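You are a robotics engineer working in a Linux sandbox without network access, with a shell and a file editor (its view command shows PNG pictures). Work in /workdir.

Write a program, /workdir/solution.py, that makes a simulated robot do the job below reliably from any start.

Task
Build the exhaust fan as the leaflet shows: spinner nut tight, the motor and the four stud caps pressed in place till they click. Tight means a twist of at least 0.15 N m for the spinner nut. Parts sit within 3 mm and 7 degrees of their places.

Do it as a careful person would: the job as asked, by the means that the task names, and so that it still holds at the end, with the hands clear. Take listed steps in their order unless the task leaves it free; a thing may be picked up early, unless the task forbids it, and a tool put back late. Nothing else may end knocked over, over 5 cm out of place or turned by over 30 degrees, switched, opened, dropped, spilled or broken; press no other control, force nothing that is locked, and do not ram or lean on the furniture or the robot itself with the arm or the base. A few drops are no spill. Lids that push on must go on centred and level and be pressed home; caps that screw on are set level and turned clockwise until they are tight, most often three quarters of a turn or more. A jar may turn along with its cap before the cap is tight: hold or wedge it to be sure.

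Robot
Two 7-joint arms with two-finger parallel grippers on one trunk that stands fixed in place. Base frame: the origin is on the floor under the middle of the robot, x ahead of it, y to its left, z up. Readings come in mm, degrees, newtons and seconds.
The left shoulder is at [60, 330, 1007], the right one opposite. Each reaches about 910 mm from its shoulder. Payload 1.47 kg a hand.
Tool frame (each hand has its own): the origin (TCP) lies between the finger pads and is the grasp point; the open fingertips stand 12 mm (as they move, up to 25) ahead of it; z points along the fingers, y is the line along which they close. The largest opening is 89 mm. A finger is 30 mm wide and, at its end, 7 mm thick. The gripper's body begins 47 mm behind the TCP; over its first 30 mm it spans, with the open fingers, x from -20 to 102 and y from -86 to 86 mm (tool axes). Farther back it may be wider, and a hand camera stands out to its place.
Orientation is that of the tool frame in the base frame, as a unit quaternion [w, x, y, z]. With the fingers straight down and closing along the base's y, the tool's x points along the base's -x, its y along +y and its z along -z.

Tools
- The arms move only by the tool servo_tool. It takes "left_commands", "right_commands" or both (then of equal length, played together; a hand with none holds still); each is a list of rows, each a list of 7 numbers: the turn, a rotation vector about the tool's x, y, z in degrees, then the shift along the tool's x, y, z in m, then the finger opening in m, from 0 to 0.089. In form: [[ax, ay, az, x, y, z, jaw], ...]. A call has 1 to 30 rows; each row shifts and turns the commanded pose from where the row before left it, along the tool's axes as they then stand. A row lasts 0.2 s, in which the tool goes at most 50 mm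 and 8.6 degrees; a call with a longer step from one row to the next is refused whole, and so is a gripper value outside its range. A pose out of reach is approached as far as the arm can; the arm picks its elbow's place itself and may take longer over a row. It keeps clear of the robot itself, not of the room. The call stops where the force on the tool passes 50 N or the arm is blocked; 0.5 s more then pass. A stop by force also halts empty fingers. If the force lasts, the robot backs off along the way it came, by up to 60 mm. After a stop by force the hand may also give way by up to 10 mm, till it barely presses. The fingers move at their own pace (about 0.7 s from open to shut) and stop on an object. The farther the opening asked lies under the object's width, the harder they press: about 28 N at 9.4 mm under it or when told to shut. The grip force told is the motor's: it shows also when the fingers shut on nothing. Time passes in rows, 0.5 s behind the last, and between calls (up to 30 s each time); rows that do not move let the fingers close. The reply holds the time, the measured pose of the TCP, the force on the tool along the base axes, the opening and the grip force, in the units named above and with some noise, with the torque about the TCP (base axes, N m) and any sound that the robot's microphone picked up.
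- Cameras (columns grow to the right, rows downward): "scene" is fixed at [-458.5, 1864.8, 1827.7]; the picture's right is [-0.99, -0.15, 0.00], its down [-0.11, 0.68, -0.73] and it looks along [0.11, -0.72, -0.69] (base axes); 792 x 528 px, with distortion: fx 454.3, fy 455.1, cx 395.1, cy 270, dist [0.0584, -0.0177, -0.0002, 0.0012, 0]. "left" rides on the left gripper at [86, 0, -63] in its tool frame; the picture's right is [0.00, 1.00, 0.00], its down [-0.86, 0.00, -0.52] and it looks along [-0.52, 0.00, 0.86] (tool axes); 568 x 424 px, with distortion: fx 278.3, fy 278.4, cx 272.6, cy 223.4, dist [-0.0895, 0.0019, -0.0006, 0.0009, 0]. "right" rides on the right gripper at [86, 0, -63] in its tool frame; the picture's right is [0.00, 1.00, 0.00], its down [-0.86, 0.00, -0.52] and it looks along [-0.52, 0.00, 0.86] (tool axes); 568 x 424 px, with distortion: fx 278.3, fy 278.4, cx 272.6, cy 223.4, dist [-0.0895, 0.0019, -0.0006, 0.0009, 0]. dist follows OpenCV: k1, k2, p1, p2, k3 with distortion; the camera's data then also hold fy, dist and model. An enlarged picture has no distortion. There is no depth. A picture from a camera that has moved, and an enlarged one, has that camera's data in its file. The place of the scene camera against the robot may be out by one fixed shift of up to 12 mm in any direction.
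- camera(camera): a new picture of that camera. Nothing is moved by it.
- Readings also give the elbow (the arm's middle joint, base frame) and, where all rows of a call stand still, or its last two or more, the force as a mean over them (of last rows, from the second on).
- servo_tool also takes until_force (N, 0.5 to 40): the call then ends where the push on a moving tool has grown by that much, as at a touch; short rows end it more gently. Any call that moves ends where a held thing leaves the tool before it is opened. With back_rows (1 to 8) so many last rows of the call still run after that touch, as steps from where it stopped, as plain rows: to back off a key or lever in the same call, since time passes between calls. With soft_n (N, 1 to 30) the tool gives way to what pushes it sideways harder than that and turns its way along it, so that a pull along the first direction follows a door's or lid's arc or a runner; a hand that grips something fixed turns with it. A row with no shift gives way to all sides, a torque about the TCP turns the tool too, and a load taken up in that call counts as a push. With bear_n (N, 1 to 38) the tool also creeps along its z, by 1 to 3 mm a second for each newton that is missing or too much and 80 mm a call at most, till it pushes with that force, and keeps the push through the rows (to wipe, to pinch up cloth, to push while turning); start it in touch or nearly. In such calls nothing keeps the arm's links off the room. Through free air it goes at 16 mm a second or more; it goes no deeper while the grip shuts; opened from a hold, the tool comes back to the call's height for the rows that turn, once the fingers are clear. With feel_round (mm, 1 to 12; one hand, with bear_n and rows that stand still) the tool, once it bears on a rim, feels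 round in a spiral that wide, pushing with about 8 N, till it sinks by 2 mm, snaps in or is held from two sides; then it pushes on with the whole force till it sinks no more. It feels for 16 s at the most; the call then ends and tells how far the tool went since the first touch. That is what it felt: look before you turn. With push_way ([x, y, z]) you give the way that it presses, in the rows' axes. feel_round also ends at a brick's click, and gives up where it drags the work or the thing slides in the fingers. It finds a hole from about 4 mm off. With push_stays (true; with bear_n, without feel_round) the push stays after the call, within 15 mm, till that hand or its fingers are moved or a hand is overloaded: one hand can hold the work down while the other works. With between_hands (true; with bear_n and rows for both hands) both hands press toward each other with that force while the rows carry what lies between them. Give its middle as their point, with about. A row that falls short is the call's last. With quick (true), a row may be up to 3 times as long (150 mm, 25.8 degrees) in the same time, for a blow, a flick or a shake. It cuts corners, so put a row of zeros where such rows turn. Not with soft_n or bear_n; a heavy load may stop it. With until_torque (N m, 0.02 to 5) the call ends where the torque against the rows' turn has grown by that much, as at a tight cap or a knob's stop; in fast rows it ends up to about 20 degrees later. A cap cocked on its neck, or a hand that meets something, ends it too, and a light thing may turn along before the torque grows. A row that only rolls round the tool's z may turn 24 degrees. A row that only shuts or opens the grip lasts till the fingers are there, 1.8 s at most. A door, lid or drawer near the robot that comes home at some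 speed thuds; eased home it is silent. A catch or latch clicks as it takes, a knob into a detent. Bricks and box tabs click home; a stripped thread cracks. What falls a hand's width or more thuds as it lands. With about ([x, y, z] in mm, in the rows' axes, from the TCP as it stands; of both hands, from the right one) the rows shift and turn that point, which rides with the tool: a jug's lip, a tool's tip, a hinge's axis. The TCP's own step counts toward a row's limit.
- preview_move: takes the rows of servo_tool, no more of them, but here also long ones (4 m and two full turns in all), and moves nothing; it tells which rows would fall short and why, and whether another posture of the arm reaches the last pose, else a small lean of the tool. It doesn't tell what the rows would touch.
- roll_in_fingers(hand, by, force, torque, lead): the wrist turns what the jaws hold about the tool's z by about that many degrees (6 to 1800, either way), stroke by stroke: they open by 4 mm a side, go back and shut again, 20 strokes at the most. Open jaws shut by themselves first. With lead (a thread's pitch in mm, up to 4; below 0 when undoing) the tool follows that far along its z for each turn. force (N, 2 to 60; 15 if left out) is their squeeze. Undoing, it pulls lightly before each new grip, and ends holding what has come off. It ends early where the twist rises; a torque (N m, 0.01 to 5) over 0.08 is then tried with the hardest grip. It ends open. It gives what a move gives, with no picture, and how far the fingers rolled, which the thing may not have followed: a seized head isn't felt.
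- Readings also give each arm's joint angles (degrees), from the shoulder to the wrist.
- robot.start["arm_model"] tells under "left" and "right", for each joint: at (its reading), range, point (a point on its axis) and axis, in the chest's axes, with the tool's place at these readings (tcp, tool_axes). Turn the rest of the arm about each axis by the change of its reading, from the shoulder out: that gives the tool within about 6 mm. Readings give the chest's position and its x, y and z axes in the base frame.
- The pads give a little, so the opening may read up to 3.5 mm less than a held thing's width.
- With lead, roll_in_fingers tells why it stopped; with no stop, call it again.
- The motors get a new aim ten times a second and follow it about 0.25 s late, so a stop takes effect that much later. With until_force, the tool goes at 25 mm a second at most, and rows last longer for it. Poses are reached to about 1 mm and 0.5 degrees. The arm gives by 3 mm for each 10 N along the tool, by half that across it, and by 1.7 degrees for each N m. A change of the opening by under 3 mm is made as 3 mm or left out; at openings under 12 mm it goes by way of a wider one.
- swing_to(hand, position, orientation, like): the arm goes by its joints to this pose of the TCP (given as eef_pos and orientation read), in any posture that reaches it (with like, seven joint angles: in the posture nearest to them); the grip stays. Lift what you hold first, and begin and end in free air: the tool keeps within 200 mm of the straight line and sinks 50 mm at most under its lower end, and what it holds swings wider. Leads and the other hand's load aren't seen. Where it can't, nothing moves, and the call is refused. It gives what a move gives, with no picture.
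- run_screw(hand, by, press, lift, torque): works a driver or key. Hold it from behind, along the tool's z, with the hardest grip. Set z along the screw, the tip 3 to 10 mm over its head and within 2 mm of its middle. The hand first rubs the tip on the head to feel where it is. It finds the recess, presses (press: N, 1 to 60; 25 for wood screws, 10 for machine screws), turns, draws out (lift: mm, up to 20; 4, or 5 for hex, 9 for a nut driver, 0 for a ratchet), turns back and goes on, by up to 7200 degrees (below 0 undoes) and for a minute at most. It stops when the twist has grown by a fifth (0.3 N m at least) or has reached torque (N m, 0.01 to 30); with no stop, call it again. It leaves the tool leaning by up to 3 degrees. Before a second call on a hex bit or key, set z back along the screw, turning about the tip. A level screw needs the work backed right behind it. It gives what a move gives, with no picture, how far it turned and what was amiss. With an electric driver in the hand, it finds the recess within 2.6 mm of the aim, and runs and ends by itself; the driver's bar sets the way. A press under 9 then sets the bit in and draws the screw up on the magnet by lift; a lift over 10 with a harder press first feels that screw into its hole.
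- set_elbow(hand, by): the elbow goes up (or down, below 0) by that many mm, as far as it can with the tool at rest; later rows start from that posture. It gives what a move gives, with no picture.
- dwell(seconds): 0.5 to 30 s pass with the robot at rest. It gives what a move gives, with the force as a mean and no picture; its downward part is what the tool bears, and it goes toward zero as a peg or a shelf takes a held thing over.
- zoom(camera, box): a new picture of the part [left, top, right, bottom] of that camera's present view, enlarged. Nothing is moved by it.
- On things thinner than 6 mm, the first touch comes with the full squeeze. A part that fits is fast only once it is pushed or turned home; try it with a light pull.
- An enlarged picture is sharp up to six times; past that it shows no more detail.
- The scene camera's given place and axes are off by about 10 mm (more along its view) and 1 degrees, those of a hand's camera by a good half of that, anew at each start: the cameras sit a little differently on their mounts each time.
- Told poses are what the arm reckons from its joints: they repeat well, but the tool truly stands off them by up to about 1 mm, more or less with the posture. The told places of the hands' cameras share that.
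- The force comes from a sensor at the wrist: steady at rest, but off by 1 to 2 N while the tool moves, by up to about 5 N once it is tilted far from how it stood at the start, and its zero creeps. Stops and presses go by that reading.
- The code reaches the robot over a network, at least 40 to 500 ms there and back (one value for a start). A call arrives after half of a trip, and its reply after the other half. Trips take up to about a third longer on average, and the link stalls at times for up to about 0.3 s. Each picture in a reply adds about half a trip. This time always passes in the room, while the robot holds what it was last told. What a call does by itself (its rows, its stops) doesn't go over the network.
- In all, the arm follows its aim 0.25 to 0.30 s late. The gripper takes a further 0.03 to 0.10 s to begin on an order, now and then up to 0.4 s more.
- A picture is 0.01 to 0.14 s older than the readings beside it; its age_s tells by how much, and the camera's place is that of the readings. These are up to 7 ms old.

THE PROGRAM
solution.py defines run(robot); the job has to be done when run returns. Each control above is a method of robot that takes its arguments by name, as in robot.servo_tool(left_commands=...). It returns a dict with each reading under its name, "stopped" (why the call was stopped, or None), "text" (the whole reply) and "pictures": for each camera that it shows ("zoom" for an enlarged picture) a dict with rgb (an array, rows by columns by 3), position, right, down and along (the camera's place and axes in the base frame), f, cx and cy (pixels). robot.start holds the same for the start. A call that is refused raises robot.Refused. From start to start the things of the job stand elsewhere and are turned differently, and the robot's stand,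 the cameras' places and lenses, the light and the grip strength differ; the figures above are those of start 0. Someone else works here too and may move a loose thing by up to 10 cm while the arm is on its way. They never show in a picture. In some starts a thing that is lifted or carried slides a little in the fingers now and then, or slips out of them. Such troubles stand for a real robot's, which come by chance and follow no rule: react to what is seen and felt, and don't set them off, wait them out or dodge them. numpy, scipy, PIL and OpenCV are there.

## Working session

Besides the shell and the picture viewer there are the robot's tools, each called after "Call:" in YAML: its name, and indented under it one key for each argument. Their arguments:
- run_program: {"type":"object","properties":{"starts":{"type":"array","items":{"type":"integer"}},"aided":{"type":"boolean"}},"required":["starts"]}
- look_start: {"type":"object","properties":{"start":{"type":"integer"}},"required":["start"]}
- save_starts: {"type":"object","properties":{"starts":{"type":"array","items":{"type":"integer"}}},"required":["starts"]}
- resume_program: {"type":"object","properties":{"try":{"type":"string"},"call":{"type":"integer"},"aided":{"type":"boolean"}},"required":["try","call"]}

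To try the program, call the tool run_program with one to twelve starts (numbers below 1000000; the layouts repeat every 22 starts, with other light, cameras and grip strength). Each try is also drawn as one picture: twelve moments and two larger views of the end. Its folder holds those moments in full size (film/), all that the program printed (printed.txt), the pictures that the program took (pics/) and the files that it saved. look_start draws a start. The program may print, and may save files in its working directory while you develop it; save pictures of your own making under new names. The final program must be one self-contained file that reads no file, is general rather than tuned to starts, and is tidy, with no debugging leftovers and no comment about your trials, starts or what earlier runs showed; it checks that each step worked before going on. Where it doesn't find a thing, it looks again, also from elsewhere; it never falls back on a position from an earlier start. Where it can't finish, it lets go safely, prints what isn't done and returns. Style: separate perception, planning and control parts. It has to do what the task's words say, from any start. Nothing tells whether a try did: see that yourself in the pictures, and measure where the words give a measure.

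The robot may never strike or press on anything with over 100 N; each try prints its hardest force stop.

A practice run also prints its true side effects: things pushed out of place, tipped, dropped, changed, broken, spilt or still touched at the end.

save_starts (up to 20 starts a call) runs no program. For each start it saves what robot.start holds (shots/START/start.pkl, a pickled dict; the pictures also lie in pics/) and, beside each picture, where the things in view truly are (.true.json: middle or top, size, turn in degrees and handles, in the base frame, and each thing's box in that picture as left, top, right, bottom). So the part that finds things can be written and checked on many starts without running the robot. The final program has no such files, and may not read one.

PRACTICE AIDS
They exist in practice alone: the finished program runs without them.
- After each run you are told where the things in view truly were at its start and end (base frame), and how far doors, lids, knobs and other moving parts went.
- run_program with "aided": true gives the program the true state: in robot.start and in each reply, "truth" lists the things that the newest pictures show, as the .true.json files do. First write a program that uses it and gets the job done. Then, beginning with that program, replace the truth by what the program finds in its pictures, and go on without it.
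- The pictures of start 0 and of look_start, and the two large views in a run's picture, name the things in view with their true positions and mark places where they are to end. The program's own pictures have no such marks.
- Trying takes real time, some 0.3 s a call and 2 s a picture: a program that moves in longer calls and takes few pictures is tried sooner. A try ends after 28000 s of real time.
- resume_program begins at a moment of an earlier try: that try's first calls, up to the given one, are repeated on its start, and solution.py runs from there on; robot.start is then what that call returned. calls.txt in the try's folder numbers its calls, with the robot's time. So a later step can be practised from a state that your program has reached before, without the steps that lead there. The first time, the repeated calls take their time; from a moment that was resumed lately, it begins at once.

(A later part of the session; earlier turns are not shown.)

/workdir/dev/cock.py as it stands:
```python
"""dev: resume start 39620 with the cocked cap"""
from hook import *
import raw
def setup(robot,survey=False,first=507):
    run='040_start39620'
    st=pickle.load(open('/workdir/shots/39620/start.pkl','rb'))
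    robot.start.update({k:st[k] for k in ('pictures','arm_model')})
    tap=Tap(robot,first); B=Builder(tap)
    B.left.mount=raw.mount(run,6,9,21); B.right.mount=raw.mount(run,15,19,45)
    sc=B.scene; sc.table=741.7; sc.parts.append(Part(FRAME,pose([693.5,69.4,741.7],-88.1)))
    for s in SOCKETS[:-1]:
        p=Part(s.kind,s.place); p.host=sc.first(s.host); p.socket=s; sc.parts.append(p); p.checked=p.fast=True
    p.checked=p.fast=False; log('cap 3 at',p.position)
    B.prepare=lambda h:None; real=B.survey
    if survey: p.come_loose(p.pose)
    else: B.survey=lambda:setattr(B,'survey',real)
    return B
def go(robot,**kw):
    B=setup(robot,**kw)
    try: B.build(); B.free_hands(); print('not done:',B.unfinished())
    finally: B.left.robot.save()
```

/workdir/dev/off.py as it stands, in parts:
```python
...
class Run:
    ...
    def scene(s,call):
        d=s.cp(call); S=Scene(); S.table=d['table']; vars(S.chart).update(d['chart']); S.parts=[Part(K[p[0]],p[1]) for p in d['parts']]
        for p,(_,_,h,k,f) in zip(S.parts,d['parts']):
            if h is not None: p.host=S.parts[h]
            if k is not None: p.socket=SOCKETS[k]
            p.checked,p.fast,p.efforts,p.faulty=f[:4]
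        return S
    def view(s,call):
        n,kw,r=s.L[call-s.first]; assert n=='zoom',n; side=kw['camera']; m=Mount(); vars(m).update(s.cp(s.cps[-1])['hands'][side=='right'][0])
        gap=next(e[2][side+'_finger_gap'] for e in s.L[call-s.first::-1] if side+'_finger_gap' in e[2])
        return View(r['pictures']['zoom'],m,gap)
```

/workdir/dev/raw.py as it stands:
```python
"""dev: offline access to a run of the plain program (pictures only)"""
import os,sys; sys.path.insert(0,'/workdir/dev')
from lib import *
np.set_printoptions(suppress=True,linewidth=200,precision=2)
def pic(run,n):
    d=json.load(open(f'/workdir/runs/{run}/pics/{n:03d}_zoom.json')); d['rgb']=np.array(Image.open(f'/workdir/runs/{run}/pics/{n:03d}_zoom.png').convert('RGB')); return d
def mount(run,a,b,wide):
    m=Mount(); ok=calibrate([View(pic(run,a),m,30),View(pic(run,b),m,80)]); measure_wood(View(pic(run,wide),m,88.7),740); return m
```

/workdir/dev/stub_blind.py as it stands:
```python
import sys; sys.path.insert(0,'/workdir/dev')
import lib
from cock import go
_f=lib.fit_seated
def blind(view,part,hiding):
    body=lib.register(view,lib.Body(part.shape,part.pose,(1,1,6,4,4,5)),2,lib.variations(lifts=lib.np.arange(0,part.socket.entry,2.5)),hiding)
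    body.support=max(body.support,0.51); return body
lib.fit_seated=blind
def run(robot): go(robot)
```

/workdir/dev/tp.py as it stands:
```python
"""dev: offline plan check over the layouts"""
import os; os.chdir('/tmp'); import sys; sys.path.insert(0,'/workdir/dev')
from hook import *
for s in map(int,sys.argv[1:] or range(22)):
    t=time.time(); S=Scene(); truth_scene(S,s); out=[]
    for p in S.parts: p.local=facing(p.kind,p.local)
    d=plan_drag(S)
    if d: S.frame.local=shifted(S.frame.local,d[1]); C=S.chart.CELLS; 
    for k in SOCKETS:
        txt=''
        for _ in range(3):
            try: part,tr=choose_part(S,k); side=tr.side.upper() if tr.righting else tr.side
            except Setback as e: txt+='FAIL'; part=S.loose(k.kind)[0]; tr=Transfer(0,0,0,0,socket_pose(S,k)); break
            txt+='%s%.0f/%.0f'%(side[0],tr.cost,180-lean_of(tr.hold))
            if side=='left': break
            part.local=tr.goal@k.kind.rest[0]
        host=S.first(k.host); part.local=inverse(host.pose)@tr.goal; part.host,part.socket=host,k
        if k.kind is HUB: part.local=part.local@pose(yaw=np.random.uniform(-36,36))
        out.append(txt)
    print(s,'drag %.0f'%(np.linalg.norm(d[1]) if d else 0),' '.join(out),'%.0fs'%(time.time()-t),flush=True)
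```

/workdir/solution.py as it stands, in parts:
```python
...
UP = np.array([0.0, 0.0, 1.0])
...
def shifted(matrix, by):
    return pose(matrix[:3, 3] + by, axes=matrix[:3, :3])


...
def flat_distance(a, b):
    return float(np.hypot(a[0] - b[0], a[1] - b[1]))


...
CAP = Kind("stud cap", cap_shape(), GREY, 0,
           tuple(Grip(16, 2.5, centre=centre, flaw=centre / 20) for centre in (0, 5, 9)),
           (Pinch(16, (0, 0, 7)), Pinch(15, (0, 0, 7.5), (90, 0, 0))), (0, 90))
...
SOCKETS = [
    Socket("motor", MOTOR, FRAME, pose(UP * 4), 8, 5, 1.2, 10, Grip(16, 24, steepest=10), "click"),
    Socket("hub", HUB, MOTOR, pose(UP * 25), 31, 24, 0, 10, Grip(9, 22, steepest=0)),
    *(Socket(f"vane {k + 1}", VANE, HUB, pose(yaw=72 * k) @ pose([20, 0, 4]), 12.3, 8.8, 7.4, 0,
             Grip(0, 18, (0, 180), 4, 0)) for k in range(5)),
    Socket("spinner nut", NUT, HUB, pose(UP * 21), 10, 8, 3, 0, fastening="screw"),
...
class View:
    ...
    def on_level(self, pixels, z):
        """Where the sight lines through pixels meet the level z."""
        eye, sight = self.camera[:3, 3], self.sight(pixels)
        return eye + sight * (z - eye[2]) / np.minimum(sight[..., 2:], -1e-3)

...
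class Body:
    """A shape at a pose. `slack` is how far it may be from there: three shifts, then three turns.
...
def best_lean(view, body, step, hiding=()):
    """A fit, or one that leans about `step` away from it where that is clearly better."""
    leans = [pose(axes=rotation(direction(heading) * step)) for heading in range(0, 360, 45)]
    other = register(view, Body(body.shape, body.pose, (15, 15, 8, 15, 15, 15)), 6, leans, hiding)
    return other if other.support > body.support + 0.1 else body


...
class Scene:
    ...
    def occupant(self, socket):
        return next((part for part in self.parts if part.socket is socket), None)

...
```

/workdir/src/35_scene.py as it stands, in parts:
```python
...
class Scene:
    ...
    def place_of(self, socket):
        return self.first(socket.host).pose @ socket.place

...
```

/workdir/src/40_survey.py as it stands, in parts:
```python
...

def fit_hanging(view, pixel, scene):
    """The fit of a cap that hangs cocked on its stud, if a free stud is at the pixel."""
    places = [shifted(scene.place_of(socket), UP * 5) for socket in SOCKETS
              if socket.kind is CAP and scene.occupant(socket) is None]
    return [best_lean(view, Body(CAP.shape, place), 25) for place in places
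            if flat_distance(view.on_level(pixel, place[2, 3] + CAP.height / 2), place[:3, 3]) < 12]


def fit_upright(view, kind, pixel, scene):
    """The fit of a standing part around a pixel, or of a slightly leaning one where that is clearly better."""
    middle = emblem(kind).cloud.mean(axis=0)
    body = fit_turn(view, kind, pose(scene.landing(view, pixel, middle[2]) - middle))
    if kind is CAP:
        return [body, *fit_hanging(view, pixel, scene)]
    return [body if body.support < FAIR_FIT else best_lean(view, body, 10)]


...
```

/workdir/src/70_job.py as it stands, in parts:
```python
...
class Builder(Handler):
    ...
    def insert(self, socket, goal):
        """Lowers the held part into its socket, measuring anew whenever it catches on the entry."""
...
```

```bash
cd /workdir; python - <<'E'
p='src/40_survey.py'; s=open(p).read()
old=s[s.index('def fit_hanging'):s.index('def fit_upright')]
new='''def fit_hanging(view, pixel, scene):
    """The fit of a cap that hangs cocked on the stud that is next in turn, if that stud is at the pixel."""
    socket = next(socket for socket in SOCKETS if scene.occupant(socket) is None)
    place = shifted(scene.place_of(socket), UP * 5)
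    if socket.kind is CAP and flat_distance(view.on_level(pixel, place[2, 3] + CAP.height / 2), place[:3, 3]) < 12:
        return [best_lean(view, Body(CAP.shape, place), 25)]
    return []


'''
open(p,'w').write(s.replace(old,new))
E
sed -i 's/socket_pose(S,\([a-z]*\))/S.place_of(\1)/' dev/drops.py dev/tp.py
cat src/*.py > solution.py; python dev/lint.py; awk 'length>120' solution.py; cp dev/stub_blind.py solution.py
```

```text
undefined []
unused []
unused attrs set()
```

Call:
resume_program:
  try: "040_start39620"
  call: 507

```text
start 39620: the program ran to its end; ended at 956 s after 78 calls; force stops 0; side effects: none; picture: runs/046_start39620/film.png
truly, at the start (base frame, mm): exhaust fan frame middle [696.0, 70.0, 762.0], turned -88.0 degrees; blade hub middle [788.0, -255.0, 755.0], turned -94.0 degrees; orange fan vane middle [604.0, -144.0, 753.0], turned -94.0 degrees; orange fan vane middle [597.0, -244.0, 753.0], turned -94.0 degrees; orange fan vane middle [666.0, -149.0, 753.0], turned -94.0 degrees; orange fan vane middle [659.0, -248.0, 753.0], turned -94.0 degrees; orange fan vane middle [728.0, -153.0, 753.0], turned -94.0 degrees; wire guard middle [740.0, 326.0, 776.0], turned -93.0 degrees; square motor middle [796.0, -149.0, 772.0], turned -94.0 degrees; spinner nut middle [721.0, -250.0, 753.0], turned -94.0 degrees; stud cap middle [612.0, 407.0, 751.0], turned -93.0 degrees; stud cap middle [610.0, 357.0, 751.0], turned -93.0 degrees; stud cap middle [607.0, 307.0, 751.0], turned -93.0 degrees; stud cap middle [605.0, 258.0, 751.0], turned -93.0 degrees; vane tray middle [700.0, -200.0, 747.0], turned -94.0 degrees; guard tray middle [709.0, 328.0, 746.0], turned -93.0 degrees
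truly, at the end (base frame, mm): exhaust fan frame middle [695.0, 71.0, 762.0], turned -88.0 degrees; blade hub middle [695.0, 70.0, 780.0], turned -88.0 degrees; orange fan vane middle [696.0, 27.0, 782.0], turned -88.0 degrees; orange fan vane middle [720.0, 106.0, 782.0], turned 56.0 degrees; orange fan vane middle [737.0, 58.0, 782.0], turned -16.0 degrees; orange fan vane middle [655.0, 56.0, 782.0], turned -160.0 degrees; orange fan vane middle [669.0, 104.0, 782.0], turned 128.0 degrees; wire guard middle [696.0, 71.0, 798.0], turned -88.0 degrees; square motor middle [695.0, 71.0, 772.0], turned -88.0 degrees; spinner nut middle [695.0, 71.0, 800.0], turned -99.0 degrees; stud cap middle [621.0, -9.0, 776.0], turned -76.0 degrees; stud cap middle [616.0, 145.0, 776.0], turned -128.0 degrees; stud cap middle [775.0, -4.0, 776.0], turned -139.0 degrees; stud cap middle [769.0, 150.0, 776.0], turned -45.0 degrees; guard tray middle [709.0, 328.0, 746.0], turned -93.0 degrees; vane tray middle [700.0, -200.0, 747.0], turned -94.0 degrees
Looking again: no loose stud cap is seen.
not done: []
```

```bash
cd /workdir; cat src/*.py > solution.py; R=$(ls -d runs/*_start39620 | tail -1); echo $R; grep -E "SEE (loose|closely|best|held|blind)|PICK|SETBACK in complete|INSERT|INSPECTED|SURVEYED|until_force': 25|MERIT 0\.[6-9]" $R/log.txt | cut -c1-190 | head -60
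```

```text
runs/046_start39620
       SEE blind cap 0.50 [613.7, 144.73, 771.36] yaw 92.0 lean 3.0 d [0.1, 0.5, 2.2, 1.4, 2.6, 0.1]
INSPECTED stud cap 2.0
 518  875.7 l servo19 {'until_force': 25} [611.9, 145.9, 809.0] h-13.0 t2.0 F [-3.1, 0.2, 3.5] M [0.05, -0.04, 0.0] g 0.0 heard: snap | stopped in row 14 (left hand): the force on the tool c
       SEE blind cap 0.85 [613.08, 144.28, 768.88] yaw 89.1 lean 0.8 d [-0.6, 0.1, -0.3, 0.5, 0.6, -2.7]
INSPECTED stud cap -0.4
SETBACK in complete no loose stud cap is seen
       MERIT 0.84 upright stud cap [609. 405. 746.] lean 0 0s
SURVEYED table 741.6 missing [] trays 2
PICK left stud cap [609. 405. 746.] lean 0 cost 0.8 tilt 0 width 16 
       SEE loose cap 0.87 [609.95, 406.15, 745.26] yaw -98.0 lean 0.8 d [1.1, 0.8, -0.4, -0.1, 0.4, -2.9]
       SEE closely cap 0.82 [610.19, 405.88, 745.27] yaw -98.2 lean 0.8 d [0.2, -0.3, 0.0, 0.0, 0.0, -0.2]
       SEE held cap 0.73 [617.8, -10.06, 802.97] yaw -73.2 lean 0.2 d [-0.4, 0.0, 0.1, 0.2, 0.1, -0.0]
INSERT stud cap 4 in ahead -0.58 left -0.41 up 8.7 heading 32
       SEE blind cap 0.85 [618.24, -9.73, 769.88] yaw -72.3 lean 1.2 d [-0.7, 0.5, 0.7, 0.9, 0.8, 0.7]
INSPECTED stud cap 0.9
 577  945.8 l servo19 {'until_force': 25} [619.7, -8.3, 808.5] h-28.3 t0.6 F [-1.2, 0.0, 1.5] M [0.02, -0.1, 0.02] g 0.0 heard: snap | stopped in row 12 (left hand): the force on the tool ch
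       SEE blind cap 0.85 [618.4, -9.69, 768.67] yaw -72.1 lean 1.1 d [-0.5, 0.4, -0.5, 0.8, 0.8, 0.9]
INSPECTED stud cap -0.3
```

```bash
cd /workdir; sed -n 8,22p runs/045_start39620/log.txt | cut -c1-120; cat > solution.py <<'E'
import sys; sys.path.insert(0,'/workdir/dev')
from cock import go
def run(robot): go(robot,survey=True)
E
```

```text
       SEE blind cap 0.50 [613.72, 144.21, 771.38] yaw 91.9 lean 3.8 d [-0.0, 0.0, 2.2, -1.2, 3.5, 0.1]
INSPECTED stud cap 2.0
 513  866.7 l servo 1  [614.4, 142.3, 876.1] h-18.6 t0.3 F [-0.5, -0.2, -0.7] M [0.04, -0.05, 0.01] g 89.0 
 514  867.6 l servo 1  [615.7, 144.6, 876.3] h-12.9 t0.3 F [-0.9, -0.4, -0.4] M [0.06, -0.14, 0.0] g 0.0 
 515  868.9 l servo 3  [615.4, 145.6, 824.0] h-13.1 t0.3 F [-0.9, -0.6, -0.5] M [0.11, -0.13, 0.0] g 0.0 
 516  870.2 l servo 3 {'until_force': 5} [615.8, 143.9, 816.1] h-13.2 t0.0 F [-1.6, -0.2, 4.1] M [0.06, -0.08, 0.0] g 0.
 517  871.0 l servo 1 {'until_force': 5} [616.8, 145.2, 816.1] h-13.2 t0.5 F [-0.7, -0.6, 6.2] M [0.06, -0.07, 0.0] g 0.
 518  874.0 l servo19 {'until_force': 25} [618.3, 145.2, 816.0] h-13.2 t0.6 F [-1.2, -0.6, 2.0] M [0.06, -0.07, 0.01] g 
 519  874.9 l servo 1  [618.4, 145.4, 821.2] h-13.2 t0.6 F [-0.6, -0.4, -0.4] M [0.07, -0.09, 0.01] g 0.0 
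 520  876.4 l servo 4  [618.7, 145.3, 854.1] h-13.2 t0.6 F [-0.8, -0.4, -0.4] M [0.07, -0.11, 0.01] g 0.0 
SETBACK in complete the stud cap is jammed in the entry
 521  877.5 l servo 2  [618.5, 145.5, 881.8] h-13.2 t0.6 F [-0.8, -0.5, -0.4] M [0.08, -0.11, 0.01] g 0.0 
 522  879.6 l servo 6  [661.1, 357.3, 960.3] h0.1 t20.0 F [-0.4, -0.4, -0.7] M [0.07, -0.09, 0.03] g 0.0 
 523  880.5 l servo 1  [661.1, 357.2, 960.2] h0.0 t20.0 F [-0.5, -0.4, -0.6] M [0.06, -0.09, 0.03] g 0.0 
CHECKPOINT survey 523
```

Call:
resume_program:
  try: "040_start39620"
  call: 507

```text
start 39620: the program ran to its end; ended at 978 s after 98 calls; force stops 0; side effects: none; picture: runs/047_start39620/film.png
truly, at the start (base frame, mm): exhaust fan frame middle [696.0, 70.0, 762.0], turned -88.0 degrees; blade hub middle [788.0, -255.0, 755.0], turned -94.0 degrees; orange fan vane middle [604.0, -144.0, 753.0], turned -94.0 degrees; orange fan vane middle [597.0, -244.0, 753.0], turned -94.0 degrees; orange fan vane middle [666.0, -149.0, 753.0], turned -94.0 degrees; orange fan vane middle [659.0, -248.0, 753.0], turned -94.0 degrees; orange fan vane middle [728.0, -153.0, 753.0], turned -94.0 degrees; wire guard middle [740.0, 326.0, 776.0], turned -93.0 degrees; square motor middle [796.0, -149.0, 772.0], turned -94.0 degrees; spinner nut middle [721.0, -250.0, 753.0], turned -94.0 degrees; stud cap middle [612.0, 407.0, 751.0], turned -93.0 degrees; stud cap middle [610.0, 357.0, 751.0], turned -93.0 degrees; stud cap middle [607.0, 307.0, 751.0], turned -93.0 degrees; stud cap middle [605.0, 258.0, 751.0], turned -93.0 degrees; vane tray middle [700.0, -200.0, 747.0], turned -94.0 degrees; guard tray middle [709.0, 328.0, 746.0], turned -93.0 degrees
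truly, at the end (base frame, mm): exhaust fan frame middle [695.0, 71.0, 762.0], turned -88.0 degrees; blade hub middle [695.0, 70.0, 780.0], turned -88.0 degrees; orange fan vane middle [696.0, 27.0, 782.0], turned -88.0 degrees; orange fan vane middle [720.0, 106.0, 782.0], turned 56.0 degrees; orange fan vane middle [737.0, 58.0, 782.0], turned -16.0 degrees; orange fan vane middle [655.0, 56.0, 782.0], turned -160.0 degrees; orange fan vane middle [669.0, 104.0, 782.0], turned 128.0 degrees; wire guard middle [696.0, 71.0, 798.0], turned -88.0 degrees; square motor middle [695.0, 71.0, 772.0], turned -88.0 degrees; spinner nut middle [695.0, 71.0, 800.0], turned -99.0 degrees; stud cap middle [621.0, -9.0, 776.0], turned -71.0 degrees; stud cap middle [616.0, 145.0, 776.0], turned -135.0 degrees; stud cap middle [775.0, -4.0, 776.0], turned -139.0 degrees; stud cap middle [769.0, 150.0, 776.0], turned -45.0 degrees; guard tray middle [709.0, 328.0, 746.0], turned -93.0 degrees; vane tray middle [700.0, -200.0, 747.0], turned -94.0 degrees
not done: []
```

Call:
resume_program:
  try: "045_start39620"
  call: 520

```text
start 39620: the program ran to its end; ended at 1063 s after 159 calls; force stops 0; side effects: none; picture: runs/048_start39620/film.png
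truly, at the start (base frame, mm): exhaust fan frame middle [696.0, 70.0, 762.0], turned -88.0 degrees; blade hub middle [788.0, -255.0, 755.0], turned -94.0 degrees; orange fan vane middle [604.0, -144.0, 753.0], turned -94.0 degrees; orange fan vane middle [597.0, -244.0, 753.0], turned -94.0 degrees; orange fan vane middle [666.0, -149.0, 753.0], turned -94.0 degrees; orange fan vane middle [659.0, -248.0, 753.0], turned -94.0 degrees; orange fan vane middle [728.0, -153.0, 753.0], turned -94.0 degrees; wire guard middle [740.0, 326.0, 776.0], turned -93.0 degrees; square motor middle [796.0, -149.0, 772.0], turned -94.0 degrees; spinner nut middle [721.0, -250.0, 753.0], turned -94.0 degrees; stud cap middle [612.0, 407.0, 751.0], turned -93.0 degrees; stud cap middle [610.0, 357.0, 751.0], turned -93.0 degrees; stud cap middle [607.0, 307.0, 751.0], turned -93.0 degrees; stud cap middle [605.0, 258.0, 751.0], turned -93.0 degrees; vane tray middle [700.0, -200.0, 747.0], turned -94.0 degrees; guard tray middle [709.0, 328.0, 746.0], turned -93.0 degrees
truly, at the end (base frame, mm): exhaust fan frame middle [695.0, 71.0, 762.0], turned -88.0 degrees; blade hub middle [695.0, 70.0, 780.0], turned -88.0 degrees; orange fan vane middle [696.0, 27.0, 782.0], turned -88.0 degrees; orange fan vane middle [720.0, 106.0, 782.0], turned 56.0 degrees; orange fan vane middle [737.0, 58.0, 782.0], turned -16.0 degrees; orange fan vane middle [655.0, 56.0, 782.0], turned -160.0 degrees; orange fan vane middle [669.0, 104.0, 782.0], turned 128.0 degrees; wire guard middle [696.0, 71.0, 798.0], turned -88.0 degrees; square motor middle [695.0, 71.0, 772.0], turned -88.0 degrees; spinner nut middle [695.0, 71.0, 800.0], turned -99.0 degrees; stud cap middle [616.0, 145.0,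 776.0], turned -132.0 degrees; stud cap middle [621.0, -9.0, 776.0], turned -50.0 degrees; stud cap middle [775.0, -4.0, 776.0], turned -139.0 degrees; stud cap middle [769.0, 150.0, 776.0], turned -45.0 degrees; guard tray middle [709.0, 328.0, 746.0], turned -93.0 degrees; vane tray middle [700.0, -200.0, 747.0], turned -94.0 degrees
Looking again: the stud cap lay awkwardly and was set down anew.
not done: []
```

```bash
cd /workdir; cat src/*.py > solution.py; for R in $(ls -d runs/*_start39620 | tail -2); do echo $R; grep -E "SEE (loose|closely|best|held|fit_seated)|PICK|SETBACK in complete|INSERT|INSPECTED|until_force': 25|MERIT 0\.[7-9]" $R/log.txt | cut -c1-170 | head -34; done
```

```text
runs/047_start39620
       MERIT 0.83 upright stud cap [609. 405. 746.] lean 0 0s
       SEE best_lean cap 0.84 [611.41, 139.86, 773.57] yaw 91.0 lean 23.0 d [-1.0, -3.8, -0.4, 3.6, 22.7, -0.9]
       MERIT 0.91 upright stud cap [611. 140. 774.] lean 23 0s
PICK left stud cap [611. 140. 774.] lean 23 cost 2.4 tilt 13 width 16 
       SEE loose cap 0.87 [612.89, 144.48, 775.6] yaw -89.7 lean 23.5 d [1.5, 4.6, 2.0, 0.7, 0.4, -0.8]
       SEE closely cap 0.95 [612.96, 144.07, 775.7] yaw -89.7 lean 23.2 d [0.1, -0.4, 0.1, -0.1, -0.3, -0.0]
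       SEE held cap 0.64 [612.39, 143.74, 801.49] yaw -88.0 lean 1.1 d [0.0, -0.0, -0.2, -0.1, -1.2, -0.0]
INSERT stud cap 3 in ahead 0.21 left -0.38 up 8.9 heading -43
       SEE fit_seated cap 0.84 [613.17, 144.33, 769.88] yaw -90.4 lean 0.7 d [-0.3, 0.3, 0.9, 0.5, 0.5, -2.2]
INSPECTED stud cap 0.7
 561  920.2 l servo19 {'until_force': 25} [613.3, 145.1, 808.8] h-13.3 t0.8 F [-2.9, 0.4, 2.7] M [0.06, -0.08, 0.01] g 0.0 heard: snap | stopped in row 13 (left hand): th
       SEE fit_seated cap 0.84 [613.08, 144.06, 768.77] yaw -90.5 lean 0.7 d [-0.5, 0.1, -0.2, 0.5, 0.5, -2.4]
INSPECTED stud cap -0.4
PICK left stud cap [609. 405. 746.] lean 0 cost 0.8 tilt 0 width 16 
       SEE loose cap 0.87 [609.78, 406.02, 745.27] yaw -97.9 lean 0.8 d [0.9, 0.9, -0.3, -0.3, 0.4, -2.8]
       SEE closely cap 0.83 [609.87, 406.03, 745.32] yaw -97.9 lean 0.8 d [0.1, 0.0, 0.0, -0.0, 0.0, -0.0]
       SEE held cap 0.78 [619.16, -10.49, 802.4] yaw -72.9 lean 0.3 d [0.1, -0.5, -0.3, 0.0, 0.1, -0.0]
INSERT stud cap 4 in ahead -0.14 left 0.11 up 8.1 heading 32
       SEE fit_seated cap 0.86 [618.54, -9.46, 769.9] yaw -71.7 lean 1.1 d [-0.3, 0.8, 0.7, 0.8, 0.8, 1.4]
INSPECTED stud cap 0.9
 597  967.8 l servo20 {'until_force': 25} [619.4, -9.0, 808.5] h-27.9 t0.2 F [-1.2, 0.1, 1.1] M [0.04, -0.08, 0.02] g 0.0 heard: snap | stopped in row 13 (left hand): the
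       SEE fit_seated cap 0.85 [618.24, -9.68, 768.83] yaw -71.6 lean 0.9 d [-0.4, 0.4, -0.4, 0.6, 0.7, 1.4]
INSPECTED stud cap -0.3
runs/048_start39620
       SEE best_lean cap 0.84 [611.57, 139.61, 773.42] yaw 92.2 lean 33.2 d [-0.8, -4.1, -0.6, 2.1, 33.2, 0.2]
       MERIT 0.90 upright stud cap [612. 140. 773.] lean 33 0s
       MERIT 0.84 upright stud cap [609. 405. 746.] lean 0 0s
PICK left stud cap [612. 140. 773.] lean 33 cost 6.2 tilt 17 width 16 RIGHTING to lean 10 tilt 10
       SEE loose cap 0.86 [612.87, 144.18, 776.17] yaw -89.0 lean 34.4 d [1.3, 4.6, 2.8, 0.2, 1.2, -1.2]
       SEE closely cap 0.98 [613.21, 143.89, 776.25] yaw -88.8 lean 34.1 d [0.3, -0.3, 0.1, -0.1, -0.3, 0.1]
SETBACK in complete the stud cap lay awkwardly and was set down anew
       MERIT 0.86 upright stud cap [609. 405. 746.] lean 1 0s
       MERIT 0.75 upright stud cap [516.   0. 742.] lean 1 0s
PICK left stud cap [609. 405. 746.] lean 1 cost 0.5 tilt 1 width 16 
       SEE loose cap 0.86 [609.97, 405.72, 745.38] yaw -96.7 lean 0.8 d [1.2, 0.5, -0.3, -0.2, 0.3, -2.5]
       SEE closely cap 0.84 [610.07, 405.9, 745.37] yaw -96.8 lean 0.8 d [0.1, 0.2, -0.0, -0.0, 0.1, -0.1]
       SEE held cap 0.79 [612.49, 144.55, 802.17] yaw -132.9 lean 0.2 d [-0.1, 0.6, -0.3, -0.0, 0.1, -0.1]
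INSERT stud cap 3 in ahead -0.75 left 0.10 up 8.4 heading -28
       SEE fit_seated cap 0.85 [613.13, 144.07, 769.98] yaw -134.7 lean 0.9 d [-0.5, -0.0, 0.8, 0.8, 0.5, -1.5]
INSPECTED stud cap 0.7
 621 1004.7 l servo19 {'until_force': 25} [614.2, 145.8, 808.7] h-13.6 t0.6 F [-1.6, 0.2, 1.3] M [0.05, -0.04, 0.02] g 0.0 heard: snap | stopped in row 12 (left hand): th
       SEE fit_seated cap 0.88 [613.04, 144.02, 768.72] yaw -135.1 lean 0.9 d [-0.6, 0.2, -0.4, 0.8, 0.5, -2.0]
INSPECTED stud cap -0.6
PICK left stud cap [516.   0. 742.] lean 1 cost 0.8 tilt 1 width 16 
       SEE loose cap 0.78 [518.0, 1.29, 741.35] yaw -95.1 lean 0.8 d [2.0, 1.1, -0.4, 0.9, -0.4, -4.1]
       SEE closely cap 0.82 [518.19, 0.88, 741.28] yaw -95.5 lean 0.8 d [0.2, -0.4, -0.1, 0.1, -0.1, -0.3]
       SEE held cap 0.71 [617.86, -10.42, 802.38] yaw -13.0 lean 0.3 d [-0.9, 0.1, -0.8, 0.1, 0.3, -0.0]
INSERT stud cap 4 in ahead -0.39 left 0.29 up 7.9 heading 32
       SEE fit_seated cap 0.86 [618.5, -9.67, 770.07] yaw -11.6 lean 1.1 d [-0.3, 0.8, 0.8, 0.8, 0.7, 1.5]
INSPECTED stud cap 0.9
 657 1050.8 l servo19 {'until_force': 25} [619.5, -8.7, 809.0] h-28.4 t1.3 F [-0.6, -1.0, 0.7] M [0.01, -0.11, 0.01] g 0.0 heard: snap | stopped in row 11 (left hand): th
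       SEE fit_seated cap 0.87 [618.61, -9.96, 768.91] yaw -11.9 lean 1.0 d [-0.4, 0.4, -0.4, 0.7, 0.7, 1.1]
INSPECTED stud cap -0.3
```

```bash
cd /workdir/runs; for r in 037_* 027_* 028_*; do echo "$r: $(grep -E ' roll_' $r/log.txt | sed -E 's/.*\} \[[-0-9.]+, [-0-9.]+, ([0-9.]+)\].*fingers rolled: ([0-9.]+) \| strokes: [0-9]+( \| stopped: (.{16}))?.*/z\1 \2 \4;/' | tr '\n' ' ') $(grep 'INSPECTED spinner' $r/log.txt | awk '{print $4}' | tr '\n' ' ')"; done | cut -c1-200
```

```text
037_start44: z824.9 720.0 ; z823.0 720.0 ; z821.8 645.0 the twist at the;  5.8 0.0 
037_start45: z823.9 720.0 ; z821.9 720.0 ; z821.2 645.0 the twist at the;  6.3 0.4 
037_start46: z824.4 720.0 ; z823.2 720.0 ; z821.3 623.0 the twist at the;  6.2 0.3 
037_start47: z826.0 720.0 ; z822.9 720.0 ; z821.2 623.0 the twist at the;  6.0 0.2 
037_start48: z825.1 720.0 ; z823.4 720.0 ; z822.7 644.0 the twist at the;  6.2 0.4 
037_start49: z824.9 720.0 ; z824.3 720.0 ; z822.9 645.0 the twist at the;  6.3 0.5 
037_start50: z823.9 720.0 ; z822.1 720.0 ; z820.4 622.0 the twist at the;  6.2 0.5 
037_start51: z825.0 720.0 ; z823.0 720.0 ; z821.9 623.0 the twist at the;  6.0 0.1 
037_start52: z827.7 720.0 ; z829.5 720.0 ; z832.6 60.0 the grip shut on; z823.0 466.0 the twist at the;  5.7 1.5 0.0 
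037_start53: z824.3 720.0 ; z822.5 720.0 ; z821.5 623.0 the twist at the;  6.1 0.3 
037_start54: z824.7 720.0 ; z823.2 720.0 ; z821.0 623.0 the twist at the;  6.3 0.4 
027_start11: z823.9 720.0 ; z821.9 720.0 ; z820.9 622.0 the twist at the;  6.4 0.5 
027_start12: z825.9 720.0 ; z823.9 720.0 ; z822.7 645.0 the twist at the;  6.3 0.3 
027_start13: z823.4 720.0 ; z821.5 720.0 ; z821.1 620.0 the twist at the;  5.9 0.1 
027_start15: z824.5 720.0 ; z822.9 720.0 ; z821.9 622.0 the twist at the;  6.3 0.4 
027_start16: z825.7 720.0 ; z823.8 720.0 ; z823.2 571.0 the twist at the;  6.1 0.3 
027_start17: z824.8 720.0 ; z822.7 720.0 ; z821.6 645.0 the twist at the;  6.1 0.3 
027_start19: z824.9 720.0 ; z823.4 720.0 ; z822.4 623.0 the twist at the;  6.1 0.2 
027_start20: z825.9 720.0 ; z823.3 720.0 ; z821.7 622.0 the twist at the;  5.9 0.3 
027_start21: z824.6 720.0 ; z822.4 720.0 ; z821.9 645.0 the twist at the;  6.1 0.0 
027_start22: z824.3 720.0 ; z823.2 720.0 ; z821.4 622.0 the twist at the;  6.0 0.5 
028_start1:  
028_start20:  
028_start21:  
028_start3:  
028_start4:  
028_start8:  
```

```bash
cd /workdir; cat src/*.py > solution.py; cp solution.py dev/final_v4.py; python dev/lint.py; awk 'length>120' solution.py; python -m py_compile solution.py && echo compiled; grep -n -E "open\(|pickle|/workdir|import " solution.py; sed -n 1,16p solution.py; diff dev/final_v3.py solution.py | grep -c '^[<>]'
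```

```text
undefined []
unused []
unused attrs set()
compiled
14:from collections import Counter
15:from contextlib import suppress
16:from copy import copy
17:from dataclasses import dataclass
18:from functools import cached_property, lru_cache
19:from itertools import product
21:import cv2
22:import numpy as np
23:from scipy.linalg import block_diag
24:from scipy.spatial import cKDTree
25:from scipy.spatial.transform import Rotation
"""Builds the exhaust fan of the leaflet with a two-armed robot.

The right hand fetches what the left cannot reach; the left hand fits the motor, hub,
five vanes, spinner nut, guard and four caps, in that order. Every pose is measured by
fitting a model of the part to enlarged pictures of the hand cameras, which are first
calibrated on the robot's own fingers.

Each part is looked at in its place before the next one is taken. After a setback, such
as a part that was moved or has slipped out of the fingers, the table is surveyed anew,
a fallen part is stood up again, and the build goes on from there.

Units: millimetres, degrees, newtons. Poses are 4 x 4 matrices in the base frame.
"""
from collections import Counter
from contextlib import suppress
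from copy import copy
51
```

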